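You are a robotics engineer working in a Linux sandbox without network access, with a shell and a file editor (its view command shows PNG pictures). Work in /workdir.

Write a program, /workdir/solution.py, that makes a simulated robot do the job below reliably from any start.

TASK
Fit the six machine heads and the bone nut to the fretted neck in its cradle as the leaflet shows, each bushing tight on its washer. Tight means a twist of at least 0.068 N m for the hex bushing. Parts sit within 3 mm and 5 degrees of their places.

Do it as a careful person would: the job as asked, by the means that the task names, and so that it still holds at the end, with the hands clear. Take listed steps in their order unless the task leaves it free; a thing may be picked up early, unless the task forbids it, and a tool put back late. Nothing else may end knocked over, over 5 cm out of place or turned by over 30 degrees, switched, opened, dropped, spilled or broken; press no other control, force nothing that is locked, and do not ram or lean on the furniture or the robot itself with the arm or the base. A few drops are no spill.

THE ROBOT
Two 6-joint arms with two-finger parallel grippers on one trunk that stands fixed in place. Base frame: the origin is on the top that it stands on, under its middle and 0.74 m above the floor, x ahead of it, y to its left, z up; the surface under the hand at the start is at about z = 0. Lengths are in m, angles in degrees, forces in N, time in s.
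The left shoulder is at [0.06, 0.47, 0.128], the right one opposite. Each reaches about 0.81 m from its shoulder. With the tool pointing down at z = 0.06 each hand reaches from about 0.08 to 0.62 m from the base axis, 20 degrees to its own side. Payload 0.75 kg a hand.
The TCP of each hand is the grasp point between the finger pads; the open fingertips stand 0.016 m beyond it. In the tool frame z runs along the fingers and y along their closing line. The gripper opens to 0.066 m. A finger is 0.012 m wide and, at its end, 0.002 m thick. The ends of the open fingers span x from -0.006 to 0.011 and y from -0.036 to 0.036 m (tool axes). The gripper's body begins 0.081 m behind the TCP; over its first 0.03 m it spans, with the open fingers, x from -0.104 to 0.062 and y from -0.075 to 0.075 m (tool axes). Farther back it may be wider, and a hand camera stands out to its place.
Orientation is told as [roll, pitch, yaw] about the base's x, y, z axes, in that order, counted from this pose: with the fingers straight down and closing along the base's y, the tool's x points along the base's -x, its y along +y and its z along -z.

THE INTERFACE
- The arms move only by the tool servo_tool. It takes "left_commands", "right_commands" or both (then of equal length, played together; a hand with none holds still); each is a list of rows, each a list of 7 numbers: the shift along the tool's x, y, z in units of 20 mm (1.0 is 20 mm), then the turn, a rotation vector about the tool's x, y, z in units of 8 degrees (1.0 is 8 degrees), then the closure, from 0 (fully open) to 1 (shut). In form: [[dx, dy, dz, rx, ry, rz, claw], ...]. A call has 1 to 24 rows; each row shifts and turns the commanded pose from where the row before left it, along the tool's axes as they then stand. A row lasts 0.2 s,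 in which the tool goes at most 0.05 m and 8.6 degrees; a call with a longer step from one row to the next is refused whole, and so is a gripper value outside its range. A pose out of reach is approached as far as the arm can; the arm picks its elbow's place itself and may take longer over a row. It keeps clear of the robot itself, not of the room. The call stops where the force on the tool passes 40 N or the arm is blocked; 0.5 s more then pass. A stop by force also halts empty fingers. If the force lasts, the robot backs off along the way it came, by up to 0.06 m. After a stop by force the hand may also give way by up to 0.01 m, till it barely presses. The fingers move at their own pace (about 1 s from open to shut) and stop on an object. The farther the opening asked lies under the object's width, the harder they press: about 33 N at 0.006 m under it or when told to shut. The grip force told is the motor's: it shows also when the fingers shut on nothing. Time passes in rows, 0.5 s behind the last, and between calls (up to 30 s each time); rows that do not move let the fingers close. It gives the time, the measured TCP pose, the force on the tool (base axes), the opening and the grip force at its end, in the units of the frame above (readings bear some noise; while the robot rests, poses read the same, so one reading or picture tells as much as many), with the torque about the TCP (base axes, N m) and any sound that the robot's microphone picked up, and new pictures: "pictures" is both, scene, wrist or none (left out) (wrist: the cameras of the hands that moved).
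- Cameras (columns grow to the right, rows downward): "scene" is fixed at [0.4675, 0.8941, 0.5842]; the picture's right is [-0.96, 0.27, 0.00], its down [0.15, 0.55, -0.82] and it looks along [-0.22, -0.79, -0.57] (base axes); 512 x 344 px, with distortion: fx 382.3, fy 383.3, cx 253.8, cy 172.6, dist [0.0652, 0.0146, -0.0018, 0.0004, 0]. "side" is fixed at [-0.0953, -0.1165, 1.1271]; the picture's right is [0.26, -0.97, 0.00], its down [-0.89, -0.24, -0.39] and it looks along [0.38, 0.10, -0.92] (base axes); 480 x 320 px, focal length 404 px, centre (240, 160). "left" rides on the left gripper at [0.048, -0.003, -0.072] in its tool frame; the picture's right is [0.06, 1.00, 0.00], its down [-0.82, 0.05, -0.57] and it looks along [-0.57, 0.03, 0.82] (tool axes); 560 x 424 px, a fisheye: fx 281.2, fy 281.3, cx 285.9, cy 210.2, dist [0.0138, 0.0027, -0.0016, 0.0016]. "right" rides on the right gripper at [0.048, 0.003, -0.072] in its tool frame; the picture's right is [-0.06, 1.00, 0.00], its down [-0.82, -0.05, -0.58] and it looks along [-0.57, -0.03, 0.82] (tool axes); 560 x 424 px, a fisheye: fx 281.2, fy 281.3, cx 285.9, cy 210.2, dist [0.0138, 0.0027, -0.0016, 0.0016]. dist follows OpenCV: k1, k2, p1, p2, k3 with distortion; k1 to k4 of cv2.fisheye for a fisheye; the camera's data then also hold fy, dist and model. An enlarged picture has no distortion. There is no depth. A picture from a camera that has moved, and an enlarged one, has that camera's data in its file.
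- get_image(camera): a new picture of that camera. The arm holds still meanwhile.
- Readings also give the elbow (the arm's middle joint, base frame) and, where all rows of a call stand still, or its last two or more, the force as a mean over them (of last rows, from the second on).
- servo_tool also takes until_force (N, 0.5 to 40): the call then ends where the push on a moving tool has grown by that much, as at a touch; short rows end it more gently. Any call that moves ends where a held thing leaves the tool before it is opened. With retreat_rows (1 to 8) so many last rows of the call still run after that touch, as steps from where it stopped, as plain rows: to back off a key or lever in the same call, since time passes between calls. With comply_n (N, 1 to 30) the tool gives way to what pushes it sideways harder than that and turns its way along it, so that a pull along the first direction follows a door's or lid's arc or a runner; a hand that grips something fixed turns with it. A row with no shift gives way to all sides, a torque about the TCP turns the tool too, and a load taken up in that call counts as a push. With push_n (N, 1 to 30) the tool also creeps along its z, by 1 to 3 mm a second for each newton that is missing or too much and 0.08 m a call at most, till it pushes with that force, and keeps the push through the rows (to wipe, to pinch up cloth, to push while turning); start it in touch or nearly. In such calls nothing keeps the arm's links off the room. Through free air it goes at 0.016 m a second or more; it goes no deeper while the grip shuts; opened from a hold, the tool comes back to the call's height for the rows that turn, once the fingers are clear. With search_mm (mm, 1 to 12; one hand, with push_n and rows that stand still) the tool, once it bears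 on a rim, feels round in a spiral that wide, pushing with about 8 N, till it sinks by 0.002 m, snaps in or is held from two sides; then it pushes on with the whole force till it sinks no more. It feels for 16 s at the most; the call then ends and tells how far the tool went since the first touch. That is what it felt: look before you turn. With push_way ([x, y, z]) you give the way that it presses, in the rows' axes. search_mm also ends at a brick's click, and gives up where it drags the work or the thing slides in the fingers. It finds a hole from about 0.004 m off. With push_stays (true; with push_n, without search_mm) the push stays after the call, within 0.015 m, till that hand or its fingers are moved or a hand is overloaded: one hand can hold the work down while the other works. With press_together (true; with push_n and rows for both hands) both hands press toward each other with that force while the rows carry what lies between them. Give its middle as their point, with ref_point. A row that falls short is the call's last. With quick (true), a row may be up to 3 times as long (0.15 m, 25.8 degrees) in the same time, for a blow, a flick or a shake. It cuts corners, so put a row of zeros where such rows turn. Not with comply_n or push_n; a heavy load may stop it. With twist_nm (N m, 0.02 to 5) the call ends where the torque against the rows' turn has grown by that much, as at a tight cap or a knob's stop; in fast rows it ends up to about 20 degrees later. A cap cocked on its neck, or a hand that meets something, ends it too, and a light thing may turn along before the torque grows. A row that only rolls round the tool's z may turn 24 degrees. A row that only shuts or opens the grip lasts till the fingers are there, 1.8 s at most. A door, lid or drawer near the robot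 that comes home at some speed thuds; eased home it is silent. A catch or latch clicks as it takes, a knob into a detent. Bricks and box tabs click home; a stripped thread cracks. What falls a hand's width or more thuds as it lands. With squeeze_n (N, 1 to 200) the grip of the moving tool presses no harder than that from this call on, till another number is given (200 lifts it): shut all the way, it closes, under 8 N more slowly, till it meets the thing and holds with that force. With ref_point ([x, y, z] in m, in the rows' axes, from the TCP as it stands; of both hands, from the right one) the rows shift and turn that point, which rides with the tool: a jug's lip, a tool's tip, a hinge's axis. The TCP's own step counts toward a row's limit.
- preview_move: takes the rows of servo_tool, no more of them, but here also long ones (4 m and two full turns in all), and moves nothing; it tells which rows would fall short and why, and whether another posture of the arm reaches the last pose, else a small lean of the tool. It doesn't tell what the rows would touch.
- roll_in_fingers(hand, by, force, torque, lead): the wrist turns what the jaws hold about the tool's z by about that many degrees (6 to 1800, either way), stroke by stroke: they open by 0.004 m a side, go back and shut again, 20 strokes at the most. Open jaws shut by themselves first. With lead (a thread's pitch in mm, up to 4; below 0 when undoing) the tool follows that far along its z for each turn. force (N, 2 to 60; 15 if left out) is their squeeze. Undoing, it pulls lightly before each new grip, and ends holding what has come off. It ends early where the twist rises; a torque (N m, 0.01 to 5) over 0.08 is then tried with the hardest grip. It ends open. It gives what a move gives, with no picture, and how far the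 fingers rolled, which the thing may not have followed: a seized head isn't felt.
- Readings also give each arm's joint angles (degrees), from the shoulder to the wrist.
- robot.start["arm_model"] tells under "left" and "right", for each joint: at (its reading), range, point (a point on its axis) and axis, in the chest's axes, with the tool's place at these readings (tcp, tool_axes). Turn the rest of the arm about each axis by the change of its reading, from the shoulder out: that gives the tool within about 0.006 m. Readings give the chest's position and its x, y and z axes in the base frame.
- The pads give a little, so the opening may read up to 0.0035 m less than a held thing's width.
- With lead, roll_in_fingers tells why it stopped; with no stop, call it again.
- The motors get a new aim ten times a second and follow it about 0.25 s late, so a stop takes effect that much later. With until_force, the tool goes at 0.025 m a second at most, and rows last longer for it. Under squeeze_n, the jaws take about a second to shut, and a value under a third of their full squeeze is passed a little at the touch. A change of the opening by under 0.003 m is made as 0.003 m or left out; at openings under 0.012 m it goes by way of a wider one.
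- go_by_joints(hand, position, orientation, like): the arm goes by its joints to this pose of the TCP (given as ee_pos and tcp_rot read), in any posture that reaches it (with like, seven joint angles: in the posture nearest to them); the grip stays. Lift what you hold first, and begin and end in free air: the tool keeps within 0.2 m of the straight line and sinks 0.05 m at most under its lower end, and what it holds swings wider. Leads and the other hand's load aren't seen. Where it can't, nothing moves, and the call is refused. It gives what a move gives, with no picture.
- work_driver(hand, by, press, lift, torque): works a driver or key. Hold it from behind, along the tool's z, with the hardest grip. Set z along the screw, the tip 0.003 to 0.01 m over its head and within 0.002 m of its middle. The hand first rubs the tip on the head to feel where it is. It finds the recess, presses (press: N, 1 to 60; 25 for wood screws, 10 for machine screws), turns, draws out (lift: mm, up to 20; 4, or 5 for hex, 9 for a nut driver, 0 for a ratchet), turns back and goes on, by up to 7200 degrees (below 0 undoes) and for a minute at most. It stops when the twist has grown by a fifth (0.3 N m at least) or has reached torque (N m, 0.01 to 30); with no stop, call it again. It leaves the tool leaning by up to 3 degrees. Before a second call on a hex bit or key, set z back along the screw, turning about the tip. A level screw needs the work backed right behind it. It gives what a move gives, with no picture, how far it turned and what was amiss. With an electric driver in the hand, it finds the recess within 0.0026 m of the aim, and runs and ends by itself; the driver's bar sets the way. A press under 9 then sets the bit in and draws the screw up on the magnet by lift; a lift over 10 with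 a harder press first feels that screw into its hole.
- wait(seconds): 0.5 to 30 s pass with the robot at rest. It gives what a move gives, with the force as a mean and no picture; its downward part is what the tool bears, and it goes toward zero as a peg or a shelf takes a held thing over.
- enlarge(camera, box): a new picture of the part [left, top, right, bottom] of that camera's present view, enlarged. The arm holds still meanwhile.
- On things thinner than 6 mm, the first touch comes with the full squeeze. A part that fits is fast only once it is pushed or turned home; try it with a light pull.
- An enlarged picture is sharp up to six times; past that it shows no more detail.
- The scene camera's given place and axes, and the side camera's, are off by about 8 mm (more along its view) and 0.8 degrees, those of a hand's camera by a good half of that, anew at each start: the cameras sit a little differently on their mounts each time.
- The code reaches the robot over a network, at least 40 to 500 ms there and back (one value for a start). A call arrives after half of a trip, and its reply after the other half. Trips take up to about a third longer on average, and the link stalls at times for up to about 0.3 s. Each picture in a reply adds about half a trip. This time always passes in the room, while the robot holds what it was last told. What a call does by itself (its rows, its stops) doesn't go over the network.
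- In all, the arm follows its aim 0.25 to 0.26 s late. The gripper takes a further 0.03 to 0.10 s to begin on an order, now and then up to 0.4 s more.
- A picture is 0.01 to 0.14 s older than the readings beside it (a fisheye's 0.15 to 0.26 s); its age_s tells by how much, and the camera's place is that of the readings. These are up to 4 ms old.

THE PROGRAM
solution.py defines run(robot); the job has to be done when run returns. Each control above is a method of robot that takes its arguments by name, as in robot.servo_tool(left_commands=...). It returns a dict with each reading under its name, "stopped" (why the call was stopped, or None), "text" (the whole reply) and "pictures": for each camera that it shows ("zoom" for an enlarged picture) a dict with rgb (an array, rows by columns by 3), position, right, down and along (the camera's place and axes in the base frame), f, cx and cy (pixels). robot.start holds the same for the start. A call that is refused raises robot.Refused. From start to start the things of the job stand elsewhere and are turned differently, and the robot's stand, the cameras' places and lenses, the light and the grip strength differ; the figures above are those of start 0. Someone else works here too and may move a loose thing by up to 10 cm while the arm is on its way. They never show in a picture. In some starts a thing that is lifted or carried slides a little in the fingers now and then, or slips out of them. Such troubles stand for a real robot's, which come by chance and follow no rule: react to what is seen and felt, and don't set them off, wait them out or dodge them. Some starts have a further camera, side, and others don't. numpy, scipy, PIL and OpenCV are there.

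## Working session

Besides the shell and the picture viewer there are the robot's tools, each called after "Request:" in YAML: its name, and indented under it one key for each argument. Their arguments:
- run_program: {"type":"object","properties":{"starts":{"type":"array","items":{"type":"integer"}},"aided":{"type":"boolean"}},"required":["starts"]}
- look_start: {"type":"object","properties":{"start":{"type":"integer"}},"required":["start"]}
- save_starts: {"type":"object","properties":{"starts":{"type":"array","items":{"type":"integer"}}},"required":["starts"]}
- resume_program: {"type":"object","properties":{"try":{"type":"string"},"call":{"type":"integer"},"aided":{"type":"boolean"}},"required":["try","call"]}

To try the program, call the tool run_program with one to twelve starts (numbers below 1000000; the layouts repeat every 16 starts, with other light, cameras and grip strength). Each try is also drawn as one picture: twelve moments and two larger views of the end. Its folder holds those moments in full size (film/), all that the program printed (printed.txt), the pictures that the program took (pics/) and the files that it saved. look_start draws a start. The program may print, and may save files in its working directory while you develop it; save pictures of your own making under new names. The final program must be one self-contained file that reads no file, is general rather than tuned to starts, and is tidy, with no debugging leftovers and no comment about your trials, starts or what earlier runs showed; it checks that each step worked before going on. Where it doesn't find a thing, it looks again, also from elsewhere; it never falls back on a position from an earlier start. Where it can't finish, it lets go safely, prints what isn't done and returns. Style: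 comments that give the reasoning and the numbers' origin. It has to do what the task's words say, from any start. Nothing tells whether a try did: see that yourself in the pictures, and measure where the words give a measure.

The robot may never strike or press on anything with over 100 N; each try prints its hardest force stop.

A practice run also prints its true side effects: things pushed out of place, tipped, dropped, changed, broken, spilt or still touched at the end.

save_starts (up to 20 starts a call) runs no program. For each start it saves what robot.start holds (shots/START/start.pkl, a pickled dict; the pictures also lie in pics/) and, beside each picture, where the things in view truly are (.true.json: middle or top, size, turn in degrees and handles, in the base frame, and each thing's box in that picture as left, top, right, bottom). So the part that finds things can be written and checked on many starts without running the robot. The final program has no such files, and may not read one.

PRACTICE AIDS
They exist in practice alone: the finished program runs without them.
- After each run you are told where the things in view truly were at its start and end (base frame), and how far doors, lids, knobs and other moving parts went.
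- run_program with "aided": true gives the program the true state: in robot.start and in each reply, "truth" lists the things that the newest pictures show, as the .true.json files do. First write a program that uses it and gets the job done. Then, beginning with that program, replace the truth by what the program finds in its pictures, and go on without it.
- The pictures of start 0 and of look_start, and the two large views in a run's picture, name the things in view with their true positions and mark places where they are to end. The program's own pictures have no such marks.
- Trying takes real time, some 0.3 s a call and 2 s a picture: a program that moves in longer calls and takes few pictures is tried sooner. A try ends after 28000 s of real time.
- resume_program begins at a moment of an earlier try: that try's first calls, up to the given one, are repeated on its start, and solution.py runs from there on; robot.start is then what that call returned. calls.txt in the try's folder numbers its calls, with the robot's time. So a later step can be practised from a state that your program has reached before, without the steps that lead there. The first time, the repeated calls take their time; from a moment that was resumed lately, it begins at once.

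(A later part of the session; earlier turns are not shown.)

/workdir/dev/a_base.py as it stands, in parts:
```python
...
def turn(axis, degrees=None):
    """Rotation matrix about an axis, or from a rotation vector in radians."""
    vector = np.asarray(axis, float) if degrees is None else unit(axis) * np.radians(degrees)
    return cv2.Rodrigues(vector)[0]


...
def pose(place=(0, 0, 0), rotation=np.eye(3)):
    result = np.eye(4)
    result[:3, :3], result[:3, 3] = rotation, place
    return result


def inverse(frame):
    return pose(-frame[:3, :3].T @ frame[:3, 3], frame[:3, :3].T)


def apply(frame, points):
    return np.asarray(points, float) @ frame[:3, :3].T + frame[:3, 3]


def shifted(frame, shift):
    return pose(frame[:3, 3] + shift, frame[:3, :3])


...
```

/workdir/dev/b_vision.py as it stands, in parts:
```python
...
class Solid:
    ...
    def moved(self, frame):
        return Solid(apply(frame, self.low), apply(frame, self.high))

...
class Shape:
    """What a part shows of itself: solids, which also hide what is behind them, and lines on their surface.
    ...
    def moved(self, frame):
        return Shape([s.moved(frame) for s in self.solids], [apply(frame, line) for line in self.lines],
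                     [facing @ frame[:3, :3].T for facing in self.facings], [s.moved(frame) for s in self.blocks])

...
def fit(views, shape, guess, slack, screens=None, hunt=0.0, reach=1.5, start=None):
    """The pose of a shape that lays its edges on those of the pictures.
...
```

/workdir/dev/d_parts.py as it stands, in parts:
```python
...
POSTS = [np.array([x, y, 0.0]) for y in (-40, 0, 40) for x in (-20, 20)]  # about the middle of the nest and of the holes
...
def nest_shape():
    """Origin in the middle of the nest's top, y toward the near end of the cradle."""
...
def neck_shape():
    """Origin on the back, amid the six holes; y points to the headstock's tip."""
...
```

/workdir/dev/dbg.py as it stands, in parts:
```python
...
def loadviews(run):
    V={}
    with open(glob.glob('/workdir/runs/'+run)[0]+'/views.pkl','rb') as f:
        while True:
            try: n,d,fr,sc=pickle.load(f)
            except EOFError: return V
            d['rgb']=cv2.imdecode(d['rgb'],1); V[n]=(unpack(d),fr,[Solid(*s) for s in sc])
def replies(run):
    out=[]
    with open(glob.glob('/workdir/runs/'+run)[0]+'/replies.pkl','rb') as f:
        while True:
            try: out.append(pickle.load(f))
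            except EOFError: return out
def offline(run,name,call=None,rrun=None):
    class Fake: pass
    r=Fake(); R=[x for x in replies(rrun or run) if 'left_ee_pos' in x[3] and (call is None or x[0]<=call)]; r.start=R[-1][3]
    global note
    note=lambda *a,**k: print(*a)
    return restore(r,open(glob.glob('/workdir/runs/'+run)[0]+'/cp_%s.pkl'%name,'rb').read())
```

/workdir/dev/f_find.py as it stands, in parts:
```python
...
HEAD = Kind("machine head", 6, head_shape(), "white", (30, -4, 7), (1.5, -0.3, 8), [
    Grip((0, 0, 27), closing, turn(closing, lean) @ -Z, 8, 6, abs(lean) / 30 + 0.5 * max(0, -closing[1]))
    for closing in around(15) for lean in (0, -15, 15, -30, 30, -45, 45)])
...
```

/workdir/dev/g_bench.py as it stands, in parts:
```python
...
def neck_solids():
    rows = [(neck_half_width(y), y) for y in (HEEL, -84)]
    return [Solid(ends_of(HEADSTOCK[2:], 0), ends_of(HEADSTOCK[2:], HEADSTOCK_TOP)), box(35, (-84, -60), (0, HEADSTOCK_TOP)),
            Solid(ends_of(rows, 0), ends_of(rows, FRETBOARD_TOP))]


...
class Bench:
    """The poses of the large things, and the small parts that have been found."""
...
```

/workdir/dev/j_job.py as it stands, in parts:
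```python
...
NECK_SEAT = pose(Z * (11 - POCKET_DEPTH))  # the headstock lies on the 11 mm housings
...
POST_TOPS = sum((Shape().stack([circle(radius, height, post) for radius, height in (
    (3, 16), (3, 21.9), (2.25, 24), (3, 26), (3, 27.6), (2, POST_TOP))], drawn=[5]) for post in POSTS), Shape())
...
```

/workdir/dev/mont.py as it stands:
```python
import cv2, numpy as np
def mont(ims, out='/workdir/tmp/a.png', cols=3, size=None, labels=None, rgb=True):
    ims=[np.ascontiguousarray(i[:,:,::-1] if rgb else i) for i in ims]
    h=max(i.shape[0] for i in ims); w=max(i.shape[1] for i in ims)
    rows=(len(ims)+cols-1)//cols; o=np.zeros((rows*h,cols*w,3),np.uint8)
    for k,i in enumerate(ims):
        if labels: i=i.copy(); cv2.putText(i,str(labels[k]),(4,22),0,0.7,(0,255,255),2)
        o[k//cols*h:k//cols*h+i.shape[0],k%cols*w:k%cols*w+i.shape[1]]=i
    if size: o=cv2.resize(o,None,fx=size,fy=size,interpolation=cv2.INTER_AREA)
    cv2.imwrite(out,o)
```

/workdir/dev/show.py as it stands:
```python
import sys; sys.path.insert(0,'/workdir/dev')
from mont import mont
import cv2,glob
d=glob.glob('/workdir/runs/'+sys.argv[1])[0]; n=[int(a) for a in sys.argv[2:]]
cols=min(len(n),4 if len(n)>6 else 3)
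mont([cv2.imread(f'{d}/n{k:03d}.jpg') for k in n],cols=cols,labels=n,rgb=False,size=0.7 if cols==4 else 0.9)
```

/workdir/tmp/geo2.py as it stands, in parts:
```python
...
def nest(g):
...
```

```bash
cd /workdir; cat dev/sumry.py; python3 dev/sumry.py 026
```

```text
import sys,glob,re
keys=('MISHAP','FAILED','LOST','STOPPED','SOUND','CHECKPOINT')
for d in sorted(glob.glob('/workdir/runs/%s*'%sys.argv[1]),key=lambda d:int(d.split('start')[1])):
    L=open(d+'/log.txt').read().split('\n')[:-1]
    print('==',d.split('/')[-1],'end',L[-1].split(']')[0],'sinks',sum(' sink ' in l for l in L),'takes',sum(' gripped ' in l for l in L))
    for l in L:
        if any(k in l for k in keys[:-1]) and 'torque grew' not in l: print('   ',l[:150])
== 026_start2 end [498 630 sinks 9 takes 10
    [316 382] MISHAP the washer does not show in the fingers
    [319 386] MISHAP the washer does not show in the fingers
    [322 389] MISHAP the washer does not show in the fingers
== 026_start3 end [550 854 sinks 11 takes 10
== 026_start5 end [913 1178 sinks 9 takes 31
    [366 474] MISHAP a bushing does not show on its post
    [370 489] MISHAP a bushing is no longer where it was
    [621 857] MISHAP no grip on a nut suits its place
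    [712 955] MISHAP no grip on a nut suits its place
    [815 1068] MISHAP no grip on a nut suits its place
    [912 1176] MISHAP no grip on a nut suits its place
    [913 1178] FAILED no grip on a nut suits its place
== 026_start6 end [406 541 sinks 10 takes 7
    [373 498] MISHAP the neck does not lie on the heads
    [387 516] MISHAP the neck does not lie on the heads
    [402 534] MISHAP the neck does not lie on the heads
    [405 539] MISHAP the neck is not where it was
    [406 541] FAILED the neck is not where it was
== 026_start14 end [374 467 sinks 8 takes 9
    [364 457] MISHAP the bushing does not show in the fingers
    [367 460] MISHAP the bushing does not show in the fingers
    [370 462] MISHAP the bushing does not show in the fingers
    [373 465] MISHAP the bushing does not show in the fingers
    [374 467] FAILED the bushing does not show in the fingers
== 026_start15 end [345 446 sinks 6 takes 7
    [81 130] MISHAP a machine head is no longer where it was
    [303 396] MISHAP the neck does not lie on the heads
    [317 412] MISHAP the neck does not lie on the heads
    [330 428] MISHAP the neck does not lie on the heads
    [344 444] MISHAP the neck does not lie on the heads
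    [345 446] FAILED the neck does not lie on the heads
```

```bash
cd /workdir; ls -l --time-style=full-iso runs/026_*/log.txt runs/026_*/film.png runs/026_start2/n001.jpg; sed -n '/CHECKPOINT heads/,$p' runs/026_start6/log.txt | cut -c1-220
```

```text
-rw-r--r-- 1 agent agent 1327764 1970-01-01 00:00:00.000000000 +0000 runs/026_start14/film.png
-rw-r--r-- 1 agent agent   15558 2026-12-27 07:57:50.674058803 +0000 runs/026_start14/log.txt
-rw-r--r-- 1 agent agent 1293622 1970-01-01 00:00:00.000000000 +0000 runs/026_start15/film.png
-rw-r--r-- 1 agent agent   15111 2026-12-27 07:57:19.538057665 +0000 runs/026_start15/log.txt
-rw-r--r-- 1 agent agent 1351559 1970-01-01 00:00:00.000000000 +0000 runs/026_start2/film.png
-rw-r--r-- 1 agent agent   18853 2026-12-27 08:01:22.367439127 +0000 runs/026_start2/log.txt
-rw-r--r-- 1 agent agent   75078 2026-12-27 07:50:07.984996783 +0000 runs/026_start2/n001.jpg
-rw-r--r-- 1 agent agent 1286883 1970-01-01 00:00:00.000000000 +0000 runs/026_start3/film.png
-rw-r--r-- 1 agent agent   19738 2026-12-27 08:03:48.923854761 +0000 runs/026_start3/log.txt
-rw-r--r-- 1 agent agent 1232401 1970-01-01 00:00:00.000000000 +0000 runs/026_start5/film.png
-rw-r--r-- 1 agent agent   30159 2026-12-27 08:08:05.881200366 +0000 runs/026_start5/log.txt
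-rw-r--r-- 1 agent agent 1284697 1970-01-01 00:00:00.000000000 +0000 runs/026_start6/film.png
-rw-r--r-- 1 agent agent   16626 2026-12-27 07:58:34.743379838 +0000 runs/026_start6/log.txt
[321 435] CHECKPOINT heads
[325 446] see 0.97 481 moved [ 0.16  0.41 -1.77] [-0.06  0.22  0.05] sd [0.04 0.06 0.16] #99
[326 446] see 1.00 292 moved [ 0.09  2.09 -0.79] [-0.28  0.02  0.01] sd [0.21 0.13 0.34] #100
[327 446] see 0.66 148 moved [0.62 2.83 1.46] [-0.13  0.19 -0.11] sd [0.46 0.12 0.92] #101
[331 451] descend [0.5 0.8 6.3] [0.6 0.7 4.7] [-0.1 -0.4  0.7] -> [ 0.05 -0.4   0.61] 0.35
[332 453] gripped 46.90 32.90
[334 454] see 0.99 289 moved [-0.35  0.64 -1.77] [ 0.38  0.13 -0.01] sd [0.23 0.14 0.35] #102
[334 454] neck off [114.47   3.76 -19.18] [-0.19  1.05  1.14] [  1.9   0.2 -11.7]
[336 456] see 1.00 377 moved [ 1.04 -0.15 -0.05] [ 0.27 -0.1   0.03] sd [0.23 0.14 0.27] #103
[336 456] neck off [114.96   2.44  38.3 ] [-0.08  0.72  1.26] [  0.8   0.2 -10.4]
[338 459] see 0.99 421 moved [-0.11  0.56  0.36] [-0.12 -0.17 -0.16] sd [0.06 0.12 0.21] #104
[338 459] neck off [ 2.94  0.02 54.6 ] [ 0.16 -0.82 -0.19] [ 6.1  6.2 -4.8]
[340 461] see 0.99 370 moved [0.06 0.02 0.35] [0.05 0.11 0.09] sd [0.06 0.12 0.23] #105
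[340 461] neck off [-1.4  -1.73 42.18] [ 0.04 -0.39  0.22] [ 1.   0.4 -0.9]
[342 462] see 0.99 364 moved [ 0.02  0.26 -0.68] [ 0.04  0.03 -0.01] sd [0.06 0.12 0.23] #106
[342 462] neck off [-3.06 -1.45 34.35] [-0.1   0.05  0.23] [ 1.1  1.4 -1.5]
[345 465] see 0.99 355 moved [-0.24  0.2  -0.38] [ 0.03 -0.09  0.07] sd [0.06 0.12 0.24] #107
[345 465] neck off [ 0.1   0.6  31.47] [-0.37 -0.02  0.19] [-1.   0.1 -4.5]
[347 466] see 0.98 332 moved [-0.1   0.18 -0.02] [-0.02  0.06 -0.02] sd [0.06 0.12 0.25] #108
[347 466] neck off [-2.88 -0.95 26.74] [-0.28  0.14  0.38] [ 0.6  0.8 -2.1]
[351 470] see 0.99 328 moved [-0.24  0.1  -0.41] [0.04 0.01 0.04] sd [0.06 0.12 0.26] #109
[351 470] neck off [-0.01 -0.88 20.87] [-0.04 -0.05 -0.07] [ 0.4  1.  -1.2]
[353 471] see 0.98 319 moved [0.03 0.21 0.09] [ 0.02  0.09 -0.02] sd [0.06 0.12 0.26] #110
[353 471] neck off [-0.41 -0.48 13.4 ] [-0.12  0.05  0.02] [-0.4  0.6 -1.1]
[355 472] see 0.99 305 moved [-0.21  0.16 -0.14] [ 0.01  0.1  -0.03] sd [0.06 0.12 0.28] #111
[355 472] neck off [-0.88 -0.98  5.58] [-0.11  0.16  0.01] [ 1.4  0.4 -1.9]
[357 474] see 0.98 295 moved [-0.01  0.15 -0.23] [ 0.03 -0.11  0.03] sd [0.06 0.12 0.29] #112
[357 474] neck off [-0.81 -0.62  0.46] [0.03 0.05 0.06] [ 0.9  0.4 -0.6]
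[362 484] see 0.71 149 moved [-0.13 -2.27  5.42] [ 1.7  -0.62  0.09] sd [0.06 0.13 0.28] #113
[367 491] descend [ 0.8 -1.5  8.3] [-0.3  0.9  4.4] [-0.3  0.5  2.5] -> [-0.07 -0.19  0.31] 0.10
[368 493] pressed [ 0.5  -1.38  3.06] [-0.2  2.7 13.5]
[372 498] see 0.97 480 moved [-0.33 -3.3   7.96] [ 0.45 -0.29 -0.15] sd [0.06 0.09 0.11] #114
[373 498] see 0.89 128 moved [-0.51 -0.68  2.35] [ 0.08  0.02 -0.37] sd [0.14 0.2  0.21] #115
[373 498] SEATED neck [ 0.29 -2.52  5.62] [ 0.37 -0.3   0.22] from nest [-0.24 -3.2   7.96]
[373 498] MISHAP the neck does not lie on the heads
[375 502] see 0.64 147 moved [ 0.1  -0.51  1.16] [ 0.8  -0.54  0.01] sd [0.07 0.15 0.27] #116
[381 508] descend [2.8 0.2 7. ] [ 0.2 -0.2  4.8] [ 0.2 -0.2  4.6] -> [ 0.34 -0.21  4.47] 0.47
[382 510] pressed [ 0.45 -0.29  7.46] [-3.5  9.4 11.3]
[386 516] see 0.97 445 moved [ 0.22 -3.32  7.67] [ 0.43 -0.28 -0.14] sd [0.06 0.09 0.11] #117
[387 516] see 0.93 123 moved [-0.06 -0.75  2.08] [ 0.04  0.   -0.31] sd [0.13 0.19 0.21] #118
[387 516] SEATED neck [ 0.37 -2.47  5.59] [ 0.4  -0.28  0.17] from nest [ 0.3  -3.22  7.67]
[387 516] MISHAP the neck does not lie on the heads
[389 519] see 0.71 145 moved [ 0.68 -1.57  3.26] [ 1.62 -0.68  0.08] sd [0.07 0.14 0.26] #119
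[396 526] descend [ 1.1 -0.4  7.7] [-0.3 -0.9  3.9] [-0.  -0.4  2.4] -> [ 0.07 -0.39  2.31] 0.26
[397 528] pressed [ 0.17 -0.49  5.21] [-1.1  6.1 12.5]
[401 534] see 0.97 520 moved [ 0.2  -3.47  7.54] [ 0.41 -0.31 -0.13] sd [0.06 0.09 0.11] #120
[402 534] see 0.92 127 moved [-0.07 -0.96  1.89] [-0.05 -0.17 -0.25] sd [0.13 0.2  0.21] #121
[402 534] SEATED neck [ 0.35 -2.4   5.65] [ 0.47 -0.14  0.12] from nest [ 0.3  -3.37  7.54]
[402 534] MISHAP the neck does not lie on the heads
[405 539] see 0.59 148 moved [ 0.57 -0.56  0.78] [ 0.52 -0.13 -0.04] sd [0.07 0.17 0.29] #122
[405 539] MISHAP the neck is not where it was
[406 541] FAILED the neck is not where it was
```

```bash
cd /workdir; python3 dev/show.py 026_start6 110 111 112 113 114 115; sed -n '/CHECKPOINT heads/,$p' runs/026_start15/log.txt | cut -c1-220 | head -48 | grep -v ' see '
```

```text
[246 331] CHECKPOINT heads
[256 347] descend [-0.4 -0.   6.3] [-0.2  1.   4.7] [-0.1 -0.4  2.9] -> [ 0.15 -0.27  0.58] 0.46
[257 349] gripped 47.30 32.90
[259 350] neck off [114.09 -38.6  -14.57] [ 0.15  0.35 -0.69] [ 1.3  0.7 -9.6]
[261 352] neck off [111.83 -40.01  40.1 ] [-0.22 -0.13 -0.4 ] [  2.1   1.1 -10.9]
[263 355] neck off [ 3.27 -0.49 49.46] [-0.12 -0.71 -0.45] [ 5.4  7.5 -5.7]
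[265 356] neck off [-0.03 -0.29 43.97] [ 0.02 -0.45  0.33] [ 0.5 -0.2 -1.5]
[267 358] neck off [ 1.57 -0.47 36.75] [ 0.08 -0.51  0.11] [ 0.2 -0.7 -1.7]
[272 362] neck off [ 0.84  1.16 34.06] [-0.18 -0.59  0.22] [ 2.   3.7 -6.9]
[274 363] neck off [ 0.24 -0.5  35.94] [-0.25 -0.55  0.31] [ 1.7  4.2 -8.9]
[276 364] neck off [ 2.5   0.79 30.4 ] [-0.07 -0.63  0.08] [ 0.1  0.5 -2.8]
[280 368] neck off [ 1.36  1.29 22.9 ] [ 0.27 -0.39  0.15] [ 0.2  1.1 -1.8]
[283 370] neck off [ 0.94  0.6  12.85] [-0.15 -0.22  0.31] [ 0.   0.8 -1.4]
[285 371] neck off [1.24 0.88 6.57] [ 0.05 -0.3   0.3 ] [-0.3  1.2 -1.4]
[287 372] neck off [1.5  0.9  1.67] [ 0.08 -0.38  0.24] [-0.9 -0.5  0.2]
[297 389] descend [-1.6  1.5  6.2] [-1.   0.4  4.9] [-0.7 -0.8  3. ] -> [-0.67 -0.    0.89] 0.15
[298 390] pressed [-0.04 -1.86  1.17] [-0.7  2.6 19.7]
[303 396] SEATED neck [ 2.73 -1.14  4.75] [ 0.03 -0.25 -0.41] from nest [ 2.53 -0.98  7.54]
[303 396] MISHAP the neck does not lie on the heads
[311 406] descend [0.7 0.2 5.6] [-0.3 -0.5  5.5] [-0.2 -0.3  4.7] -> [-0.59  0.36  0.83] 0.28
[312 407] pressed [-0.02 -0.97  2.93] [-1.9  4.6 15.2]
[317 412] SEATED neck [ 2.59 -1.91  4.67] [-0.05 -0.16 -0.56] from nest [ 2.47 -1.07  7.69]
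[317 412] MISHAP the neck does not lie on the heads
[324 421] descend [-0.2  0.9  4.9] [-0.   0.   4.8] [-0.   0.2  3.2] -> [-0.05 -0.19  0.41] 0.64
[325 422] pressed [ 0.38 -1.11  2.71] [-2.3  5.3 17.8]
```

View /workdir/tmp/a.png

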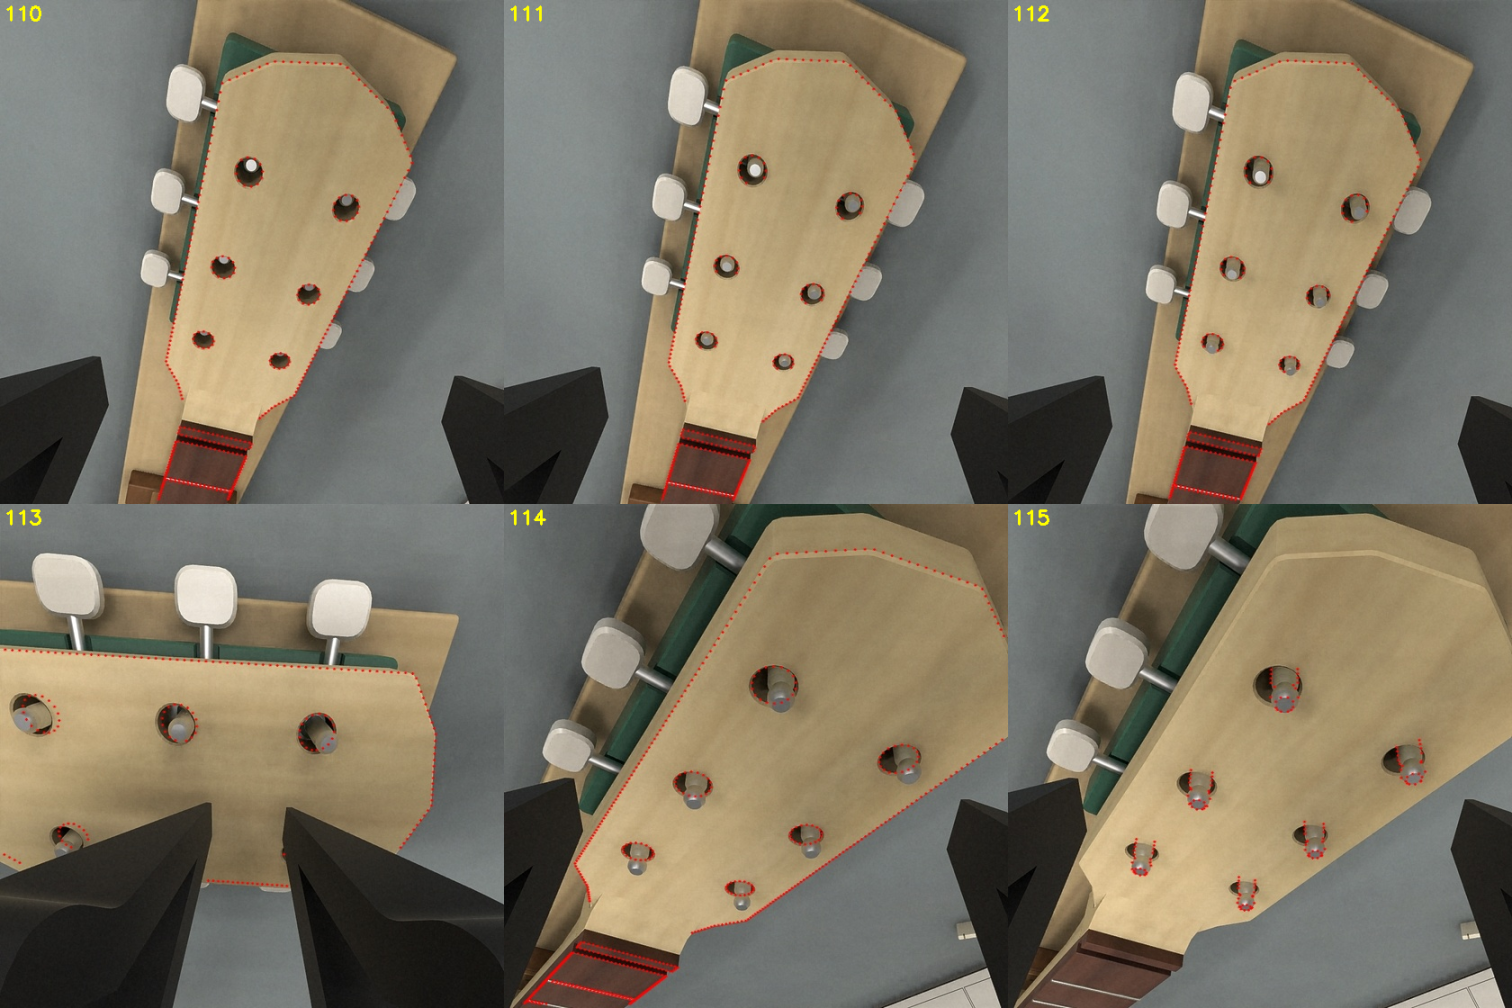

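```bash
cd /workdir; cat > tmp/t2.py <<'E'
exec(open('/workdir/dev/dbg.py').read())
import re
for s in (6,15,2,3,5,14):
    run='026_start%d'%s
    L=open('runs/%s/log.txt'%run).read().split('\n'); V=loadviews(run)
    idx=[i for i,l in enumerate(L) if 'neck off' in l]
    print('==',s)
    for i in idx[-3:]:
        n=int(L[i-1].split('#')[1]); v,fr,sc=V[n]; neck=fr[0]
        best=max((fit([v],POST_TOPS,shifted(neck,-Z*dz),(3,3,5,.5,.5,.5),[neck_shape().moved(neck).blocks[:0]]) for dz in (0,3,6,9,12)),key=lambda f:f.share)
        print(L[i][:80],'| neck-posts',(inverse(best.frame)@neck)[:3,3],round(best.share,2))
    for l in L:
        if 'SEATED neck' in l or 'pressed' in l: print(l); 
        if 'CHECKPOINT neck' in l: break
E
python3 tmp/t2.py
```

```text
== 6
[353 471] neck off [-0.41 -0.48 13.4 ] [-0.12  0.05  0.02] [-0.4  0.6 -1.1] | neck-posts [ 1.3  -0.64  9.71] 0.78
[355 472] neck off [-0.88 -0.98  5.58] [-0.11  0.16  0.01] [ 1.4  0.4 -1.9] | neck-posts [-0.38 -1.8  11.45] 0.83
[357 474] neck off [-0.81 -0.62  0.46] [0.03 0.05 0.06] [ 0.9  0.4 -0.6] | neck-posts [-0.16 -1.72  6.34] 0.92
[368 493] pressed [ 0.5  -1.38  3.06] [-0.2  2.7 13.5]
[373 498] SEATED neck [ 0.29 -2.52  5.62] [ 0.37 -0.3   0.22] from nest [-0.24 -3.2   7.96]
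[382 510] pressed [ 0.45 -0.29  7.46] [-3.5  9.4 11.3]
[387 516] SEATED neck [ 0.37 -2.47  5.59] [ 0.4  -0.28  0.17] from nest [ 0.3  -3.22  7.67]
[397 528] pressed [ 0.17 -0.49  5.21] [-1.1  6.1 12.5]
[402 534] SEATED neck [ 0.35 -2.4   5.65] [ 0.47 -0.14  0.12] from nest [ 0.3  -3.37  7.54]
== 15
[283 370] neck off [ 0.94  0.6  12.85] [-0.15 -0.22  0.31] [ 0.   0.8 -1.4] | neck-posts [ 1.61  0.63 11.89] 0.75
[285 371] neck off [1.24 0.88 6.57] [ 0.05 -0.3   0.3 ] [-0.3  1.2 -1.4] | neck-posts [ 2.13 -0.47  9.73] 0.9
[287 372] neck off [1.5  0.9  1.67] [ 0.08 -0.38  0.24] [-0.9 -0.5  0.2] | neck-posts [ 2.22 -0.65  5.54] 0.94
[298 390] pressed [-0.04 -1.86  1.17] [-0.7  2.6 19.7]
[303 396] SEATED neck [ 2.73 -1.14  4.75] [ 0.03 -0.25 -0.41] from nest [ 2.53 -0.98  7.54]
[312 407] pressed [-0.02 -0.97  2.93] [-1.9  4.6 15.2]
[317 412] SEATED neck [ 2.59 -1.91  4.67] [-0.05 -0.16 -0.56] from nest [ 2.47 -1.07  7.69]
[325 422] pressed [ 0.38 -1.11  2.71] [-2.3  5.3 17.8]
[330 428] SEATED neck [ 2.87 -1.97  4.6 ] [-0.16 -0.14 -0.23] from nest [ 2.65 -1.28  7.74]
[339 439] pressed [ 0.96 -1.04  1.11] [-1.   2.1 18.2]
[344 444] SEATED neck [ 2.87 -1.88  4.71] [-0.12 -0.2  -0.22] from nest [ 2.62 -1.31  7.57]
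== 2
[285 344] neck off [ 1.18 -0.27 13.53] [-0.26 -0.11 -0.04] [ 1.   0.  -1.5] | neck-posts [ 0.65  0.48 11.72] 0.75
[287 345] neck off [0.83 0.01 7.98] [-0.1  -0.09 -0.1 ] [ 0.1  1.1 -1.7] | neck-posts [ 1.64  0.81 10.37] 0.84
[289 346] neck off [-0.1  -0.48  1.58] [ 0.31 -0.   -0.02] [ 0.5  1.  -2.3] | neck-posts [0.68 0.09 3.87] 0.89
[299 361] pressed [0.59 0.43 1.38] [-0.7  1.  16.9]
[304 366] SEATED neck [-0.32  0.02 -0.37] [-0.07 -0.09  0.08] from nest [-0.53  0.76 -0.06]
== 3
[310 481] neck off [-0.14  1.19 16.24] [ 0.48  0.26 -0.29] [ 0.6 -0.6 -2.4] | neck-posts [-1.69  0.26 12.45] 0.68
[314 486] neck off [0.4  1.86 7.49] [ 0.44  0.61 -0.33] [-0.4 -0.1 -2.2] | neck-posts [-0.01  0.77 10.84] 0.83
[316 487] neck off [1.4  2.19 4.49] [ 0.46  0.35 -0.47] [ 1.6  0.3 -1.9] | neck-posts [0.74 1.48 9.21] 0.86
[327 507] pressed [ 0.32 -1.45  1.05] [-2.1  1.3 15.1]
[332 514] SEATED neck [-0.48  0.11 -0.1 ] [-0.04  0.22  0.12] from nest [-0.73  0.74  0.28]
== 5
[272 348] neck off [ 1.68  0.11 14.61] [-0.   -0.43  0.1 ] [ 0.2 -0.3 -1.6] | neck-posts [ 1.26  1.61 12.73] 0.85
[276 351] neck off [ 1.37 -1.24  8.59] [-0.01 -0.42  0.29] [-0.4  0.2 -2.1] | neck-posts [ 1.22 -0.62 11.46] 0.82
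[278 352] neck off [ 2.24 -0.85  3.43] [ 0.12 -0.49  0.17] [-1.6  0.3  3.5] | neck-posts [ 2.19 -1.39  5.01] 0.91
[288 369] pressed [ 0.87 -0.28  1.25] [-1.6  2.6 17.7]
[293 375] SEATED neck [ 0.44 -0.63 -0.68] [-0.16 -0.13  0.06] from nest [0.1  0.21 0.14]
== 14
[299 370] neck off [ 1.99  1.04 15.72] [ 0.33 -0.12 -0.29] [ 0.   0.4 -1.5] | neck-posts [ 1.53  1.42 12.41] 0.78
[302 372] neck off [ 0.82  0.94 10.64] [ 0.65 -0.22 -0.11] [ 0.2  1.2 -1.1] | neck-posts [ 0.7   0.73 11.21] 0.89
[304 373] neck off [0.85 0.78 2.56] [ 0.33  0.11 -0.06] [-1.4 -0.7 -0.8] | neck-posts [0.63 0.56 4.09] 0.91
[316 391] pressed [-0.2  -1.04  1.04] [-0.7  3.2 17.9]
[321 396] SEATED neck [-0.18 -0.54 -0.59] [-0.24 -0.2  -0.01] from nest [-1.19  0.61 -0.12]
```

```bash
cd /workdir; cat > tmp/t3.py <<'E'
exec(open('/workdir/dev/dbg.py').read())
heads=sum((HEAD.shape.moved(pose(p-Z*5,turn(Z,0 if p[0]>0 else 180))) for p in POSTS),Shape())
for s in (6,15,2,3,5,14):
    run='026_start%d'%s
    L=open('runs/%s/log.txt'%run).read().split('\n'); V=loadviews(run)
    i=[i for i,l in enumerate(L) if 'CHECKPOINT heads' in l][0]
    n=int(L[i+1].split('#')[1]); v,fr,sc=V[n]; nest=fr[0]
    f=fit([v],heads,nest,(3,3,5,1,1,1),[sc[:2]])
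    eye=v.frame[:3,3]
    print(s,'nest',nest[:3,3],'heads-nest',(inverse(nest)@f.frame)[:3,3],round(f.share,2),'eye',apply(inverse(nest),eye))
    idx=[i for i,l in enumerate(L) if 'neck off' in l]
    n=int(L[idx[-1]-1].split('#')[1]); v2,fr,sc=V[n]; neck=fr[0]
    print('    eye moved',v2.frame[:3,3]-eye,'neck',(inverse(nest@NECK_SEAT)@neck)[:3,3],'f',v.focal,v2.focal,v.centre,v2.centre)
    for name,sh in (('head only',neck_shape()),('all',Bench.SHAPES['neck'])):
        g=fit([v2],sh,neck,(6,6,10,2,2,2),[sc[:2]]); print('    ',name,(inverse(nest@NECK_SEAT)@g.frame)[:3,3],round(g.share,2))
    g=fit([v2],heads+Shape(blocks=[b.moved(inverse(nest)@neck) for b in neck_solids()]),f.frame,(6,6,10,.2,.2,.2),[sc[:2]]); print('     heads in last',(inverse(nest)@g.frame)[:3,3],round(g.share,2),g.count)
E
python3 tmp/t3.py
```

```text
6 nest [247.98  45.57  25.23] heads-nest [-0.32  0.58  0.81] 0.8 eye [-32.78 110.59 235.89]
    eye moved [0. 0. 0.] neck [-0.81 -0.62  0.46] f [816.3 816.3] [565.9 565.9] [300.  680.3] [310.3 539. ]
     head only [-0.81 -0.69  0.42] 0.97
     all [-0.81 -0.62  0.49] 0.98
     heads in last [-0.8   2.2  -4.69] 0.84 331
15 nest [250.74  98.49  25.28] heads-nest [-0.11  0.29  0.64] 0.84 eye [-29.23 111.14 237.63]
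    eye moved [0. 0. 0.] neck [1.5  0.9  1.67] f [813. 813.] [563.1 563.1] [309.2 688.7] [307.3 543.2]
     head only [1.52 0.85 1.64] 0.97
     all [1.51 0.92 1.74] 0.97
     heads in last [-0.84  2.22 -3.29] 0.84 314
2 nest [300.36  46.19  26.15] heads-nest [-0.04  0.16  0.45] 0.76 eye [-29.78 108.49 225.39]
    eye moved [0. 0. 0.] neck [-0.1  -0.48  1.58] f [785.5 785.5] [538. 538.] [288.5 664.4] [298.  519.2]
     head only [-0.11 -0.55  1.48] 0.97
     all [-0.09 -0.48  1.58] 0.97
     heads in last [-0.88  0.17 -1.1 ] 0.84 325
3 nest [299.17  48.49  26.14] heads-nest [-0.07  0.09  0.2 ] 0.78 eye [-28.99 112.06 233.48]
    eye moved [0. 0. 0.] neck [1.4  2.19 4.49] f [814.1 814.1] [557.2 557.2] [301.6 674.1] [301.3 526.4]
     head only [1.38 2.17 4.49] 0.95
     all [1.38 2.22 4.58] 0.95
     heads in last [ 0.47  1.45 -2.91] 0.79 283
5 nest [300.97  44.57  26.23] heads-nest [ 0.1  -0.33 -0.63] 0.83 eye [-31.35 111.48 233.91]
    eye moved [0. 0. 0.] neck [ 2.24 -0.85  3.43] f [818.4 818.4] [564.3 564.3] [286.9 680.6] [291.1 522.5]
     head only [ 2.25 -0.91  3.35] 0.97
     all [ 2.24 -0.85  3.43] 0.98
     heads in last [ 0.07  0.41 -1.65] 0.86 284
14 nest [299.7   48.17  26.82] heads-nest [-0.03  0.47  0.66] 0.77 eye [-29.56 114.54 235.94]
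    eye moved [0. 0. 0.] neck [0.85 0.78 2.56] f [838.5 838.5] [576.8 576.8] [317.3 671.4] [316.1 520.3]
     head only [0.84 0.73 2.5 ] 0.97
     all [0.85 0.78 2.58] 0.97
     heads in last [ 0.14  0.53 -0.74] 0.84 319
```

```bash
cd /workdir; cat > tmp/t3.py <<'E'
exec(open('/workdir/dev/dbg.py').read())
heads=sum((HEAD.shape.moved(pose(p-Z*5,turn(Z,0 if p[0]>0 else 180))) for p in POSTS),Shape())
for s in (6,15):
    run='026_start%d'%s
    L=open('runs/%s/log.txt'%run).read().split('\n'); V=loadviews(run)
    i=[i for i,l in enumerate(L) if 'CHECKPOINT heads' in l][0]
    n0=int(L[i+1].split('#')[1]); v,fr,sc=V[n0]; nest=fr[0]
    idx=[i for i,l in enumerate(L) if 'neck off' in l]
    for n in [n0,n0+1]+[int(L[k-1].split('#')[1]) for k in idx]:
        v2,fr,sc=V[n]; neck=fr[0]
        bl=[b.moved(inverse(nest)@neck) for b in neck_solids()] if n!=n0 else []
        g=fit([v2],heads+nest_shape()+Shape(blocks=bl),nest,(6,6,10,.2,.2,.2),[sc[:2]],reach=3); print(n,v2.frame[:3,3],v2.focal[0],(inverse(nest)@g.frame)[:3,3],round(g.share,2),g.count)
E
python3 tmp/t3.py; python3 dev/show.py 026_start6 99 100 102 104 106 108
```

```text
99 [217.56 156.82 261.13] 816.3 [-0.09  0.06 -0.09] 0.84 1625
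100 [217.56 156.82 261.13] 675.0 [-0.05  0.09 -0.15] 0.89 515
102 [217.56 156.82 261.13] 644.7 [-0.37  0.94 -2.54] 0.9 496
103 [217.56 156.82 261.13] 543.4 [-0.43  1.13 -3.04] 0.88 381
104 [217.56 156.82 261.13] 471.9 [-0.73  1.08 -4.1 ] 0.88 253
105 [217.56 156.82 261.13] 490.1 [-0.81  1.17 -4.38] 0.83 234
106 [217.56 156.82 261.13] 504.1 [-0.75  1.37 -4.11] 0.84 280
107 [217.56 156.82 261.13] 504.5 [-0.68  1.36 -4.61] 0.85 294
108 [217.56 156.82 261.13] 518.8 [-0.72  1.47 -4.92] 0.83 303
109 [217.56 156.82 261.13] 532.4 [-0.74  1.55 -5.32] 0.87 338
110 [217.56 156.82 261.13] 545.1 [-0.69  1.64 -5.3 ] 0.83 428
111 [217.56 156.82 261.13] 560.8 [-0.69  1.58 -5.55] 0.87 505
112 [217.56 156.82 261.13] 565.9 [-0.7   1.67 -5.74] 0.89 527
85 [221.61 209.51 262.98] 813.0 [-0.09  0.1   0.29] 0.87 1598
86 [221.61 209.51 262.98] 801.4 [-0.2   0.46  0.97] 0.85 647
88 [221.61 209.51 262.98] 769.4 [-0.88  1.82 -0.05] 0.87 540
89 [221.61 209.51 262.98] 673.1 [-1.12  2.59  0.57] 0.89 378
90 [221.61 209.51 262.98] 475.0 [-0.89  1.18 -3.03] 0.88 258
91 [221.61 209.51 262.98] 492.0 [-0.94  1.27 -3.35] 0.87 234
92 [221.61 209.51 262.98] 501.4 [-0.94  1.26 -3.47] 0.86 276
93 [221.61 209.51 262.98] 498.2 [-0.86  2.74 -1.88] 0.87 285
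94 [221.61 209.51 262.98] 503.7 [-0.96  1.88 -3.01] 0.83 289
95 [221.61 209.51 262.98] 512.1 [-0.91  2.79 -1.98] 0.84 300
96 [221.61 209.51 262.98] 522.0 [-1.01  2.64 -2.71] 0.88 324
97 [221.61 209.51 262.98] 544.2 [-1.    1.66 -4.05] 0.84 429
98 [221.61 209.51 262.98] 557.0 [-0.95  1.61 -4.19] 0.88 468
99 [221.61 209.51 262.98] 563.1 [-0.95  1.64 -4.39] 0.86 509
```

View /workdir/tmp/a.png

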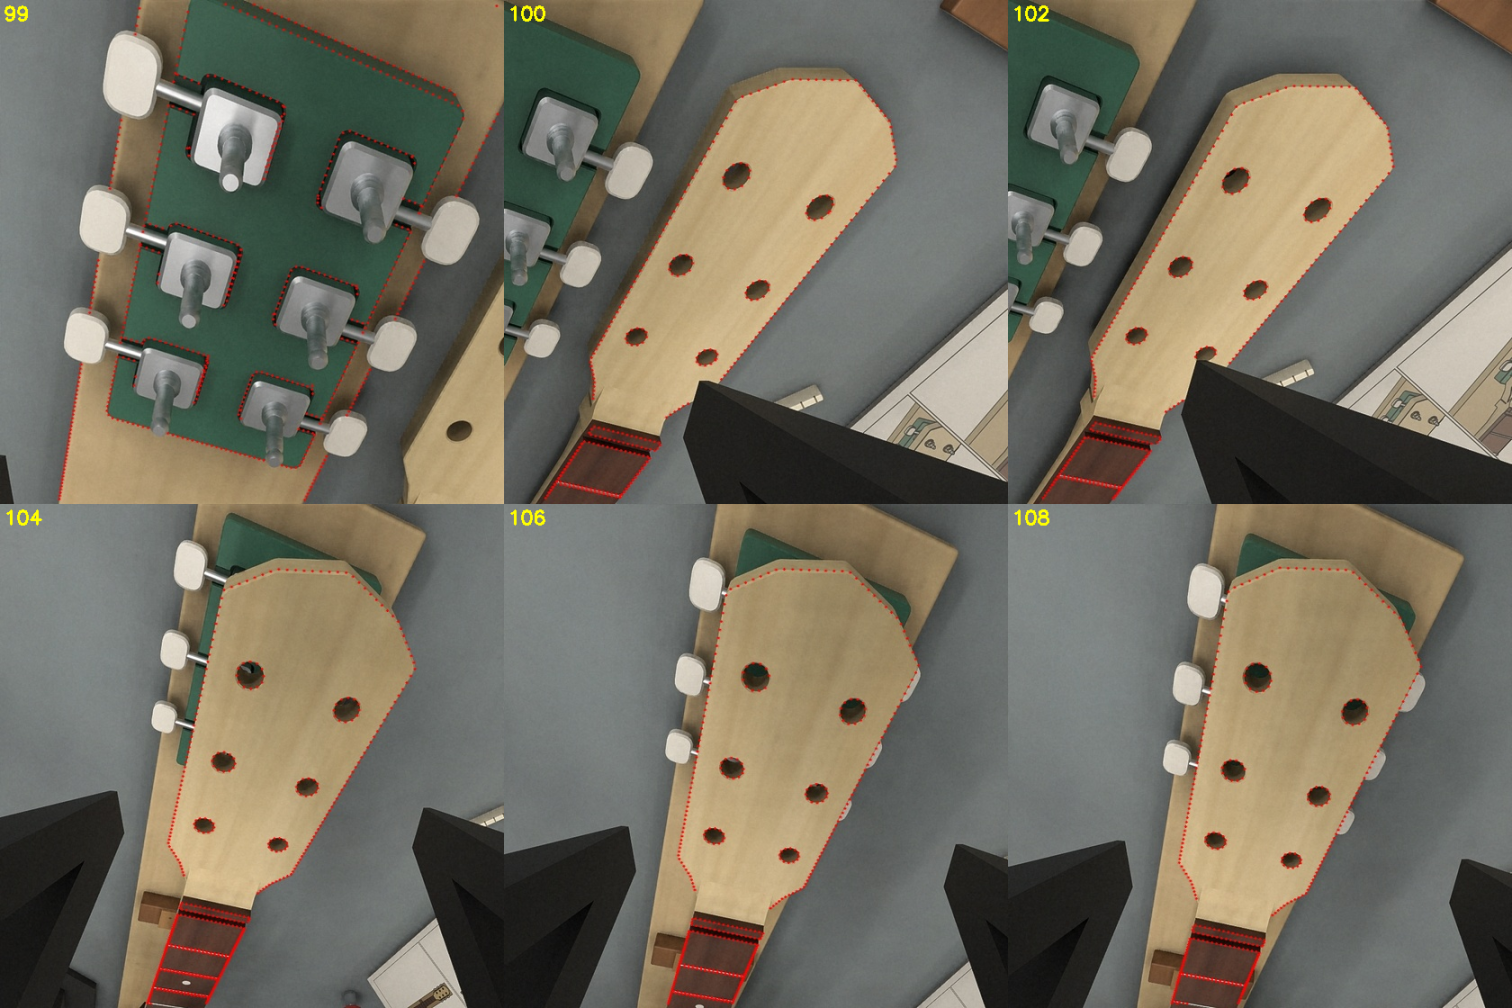

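```bash
cd /workdir; cat > tmp/t3.py <<'E'
exec(open('/workdir/dev/dbg.py').read())
for c,name,k,r,_ in replies('026_start6'):
    if 322<=c<=360 and 'left_ee_pos' in r: print(c,name,list(k)[:1],np.array(r['left_ee_pos'])*1000,r['left_tcp_rot'])
E
python3 tmp/t3.py
```

```text
322 servo_tool ['left_commands'] [236.1 106.6 206.4] [-3.8, -13.4, -72.5]
323 servo_tool ['left_commands'] [236.1 106.5 206.7] [-3.7, -13.5, -72.5]
324 servo_tool ['right_commands'] [236.1 106.1 208.1] [-3.7, -13.6, -72.6]
328 servo_tool ['right_commands'] [236.  106.1 208.9] [-3.7, -13.7, -72.6]
329 servo_tool ['right_commands'] [236.  106.1 209.1] [-3.7, -13.8, -72.6]
330 servo_tool ['right_commands'] [236.  106.  209.3] [-3.6, -13.8, -72.6]
331 servo_tool ['right_commands'] [235.9 105.9 209.5] [-3.6, -13.8, -72.6]
332 servo_tool ['right_commands'] [235.9 105.9 209.8] [-3.6, -13.9, -72.6]
333 servo_tool ['right_commands'] [236.  105.9 210.4] [-3.6, -13.9, -72.6]
335 servo_tool ['right_commands'] [236.  105.9 210.8] [-3.6, -13.9, -72.7]
337 servo_tool ['right_commands'] [236.  105.8 211.4] [-3.6, -14.0, -72.7]
339 servo_tool ['right_commands'] [235.9 105.8 211.6] [-3.6, -14.0, -72.7]
341 servo_tool ['right_commands'] [235.9 105.8 211.8] [-3.6, -14.1, -72.7]
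343 servo_tool ['right_commands'] [236.  105.9 211.8] [-3.6, -14.1, -72.7]
344 servo_tool ['right_commands'] [236.  105.9 212. ] [-3.5, -14.1, -72.7]
346 servo_tool ['right_commands'] [236.  105.9 212.1] [-3.5, -14.1, -72.7]
348 servo_tool ['right_commands'] [235.9 105.9 212.3] [-3.5, -14.1, -72.7]
349 servo_tool ['right_commands'] [235.8 105.9 212.4] [-3.5, -14.2, -72.7]
350 servo_tool ['right_commands'] [235.8 105.9 212.5] [-3.5, -14.2, -72.7]
352 servo_tool ['right_commands'] [235.8 105.9 212.6] [-3.5, -14.2, -72.7]
354 servo_tool ['right_commands'] [235.8 105.9 212.7] [-3.5, -14.2, -72.7]
356 servo_tool ['right_commands'] [235.8 105.9 212.8] [-3.5, -14.2, -72.7]
358 servo_tool ['right_commands'] [235.9 105.7 213. ] [-3.5, -14.2, -72.7]
359 servo_tool ['right_commands'] [235.8 105.7 213.1] [-3.5, -14.3, -72.7]
360 servo_tool ['right_commands'] [235.8 105.7 213.3] [-3.5, -14.3, -72.7]
```

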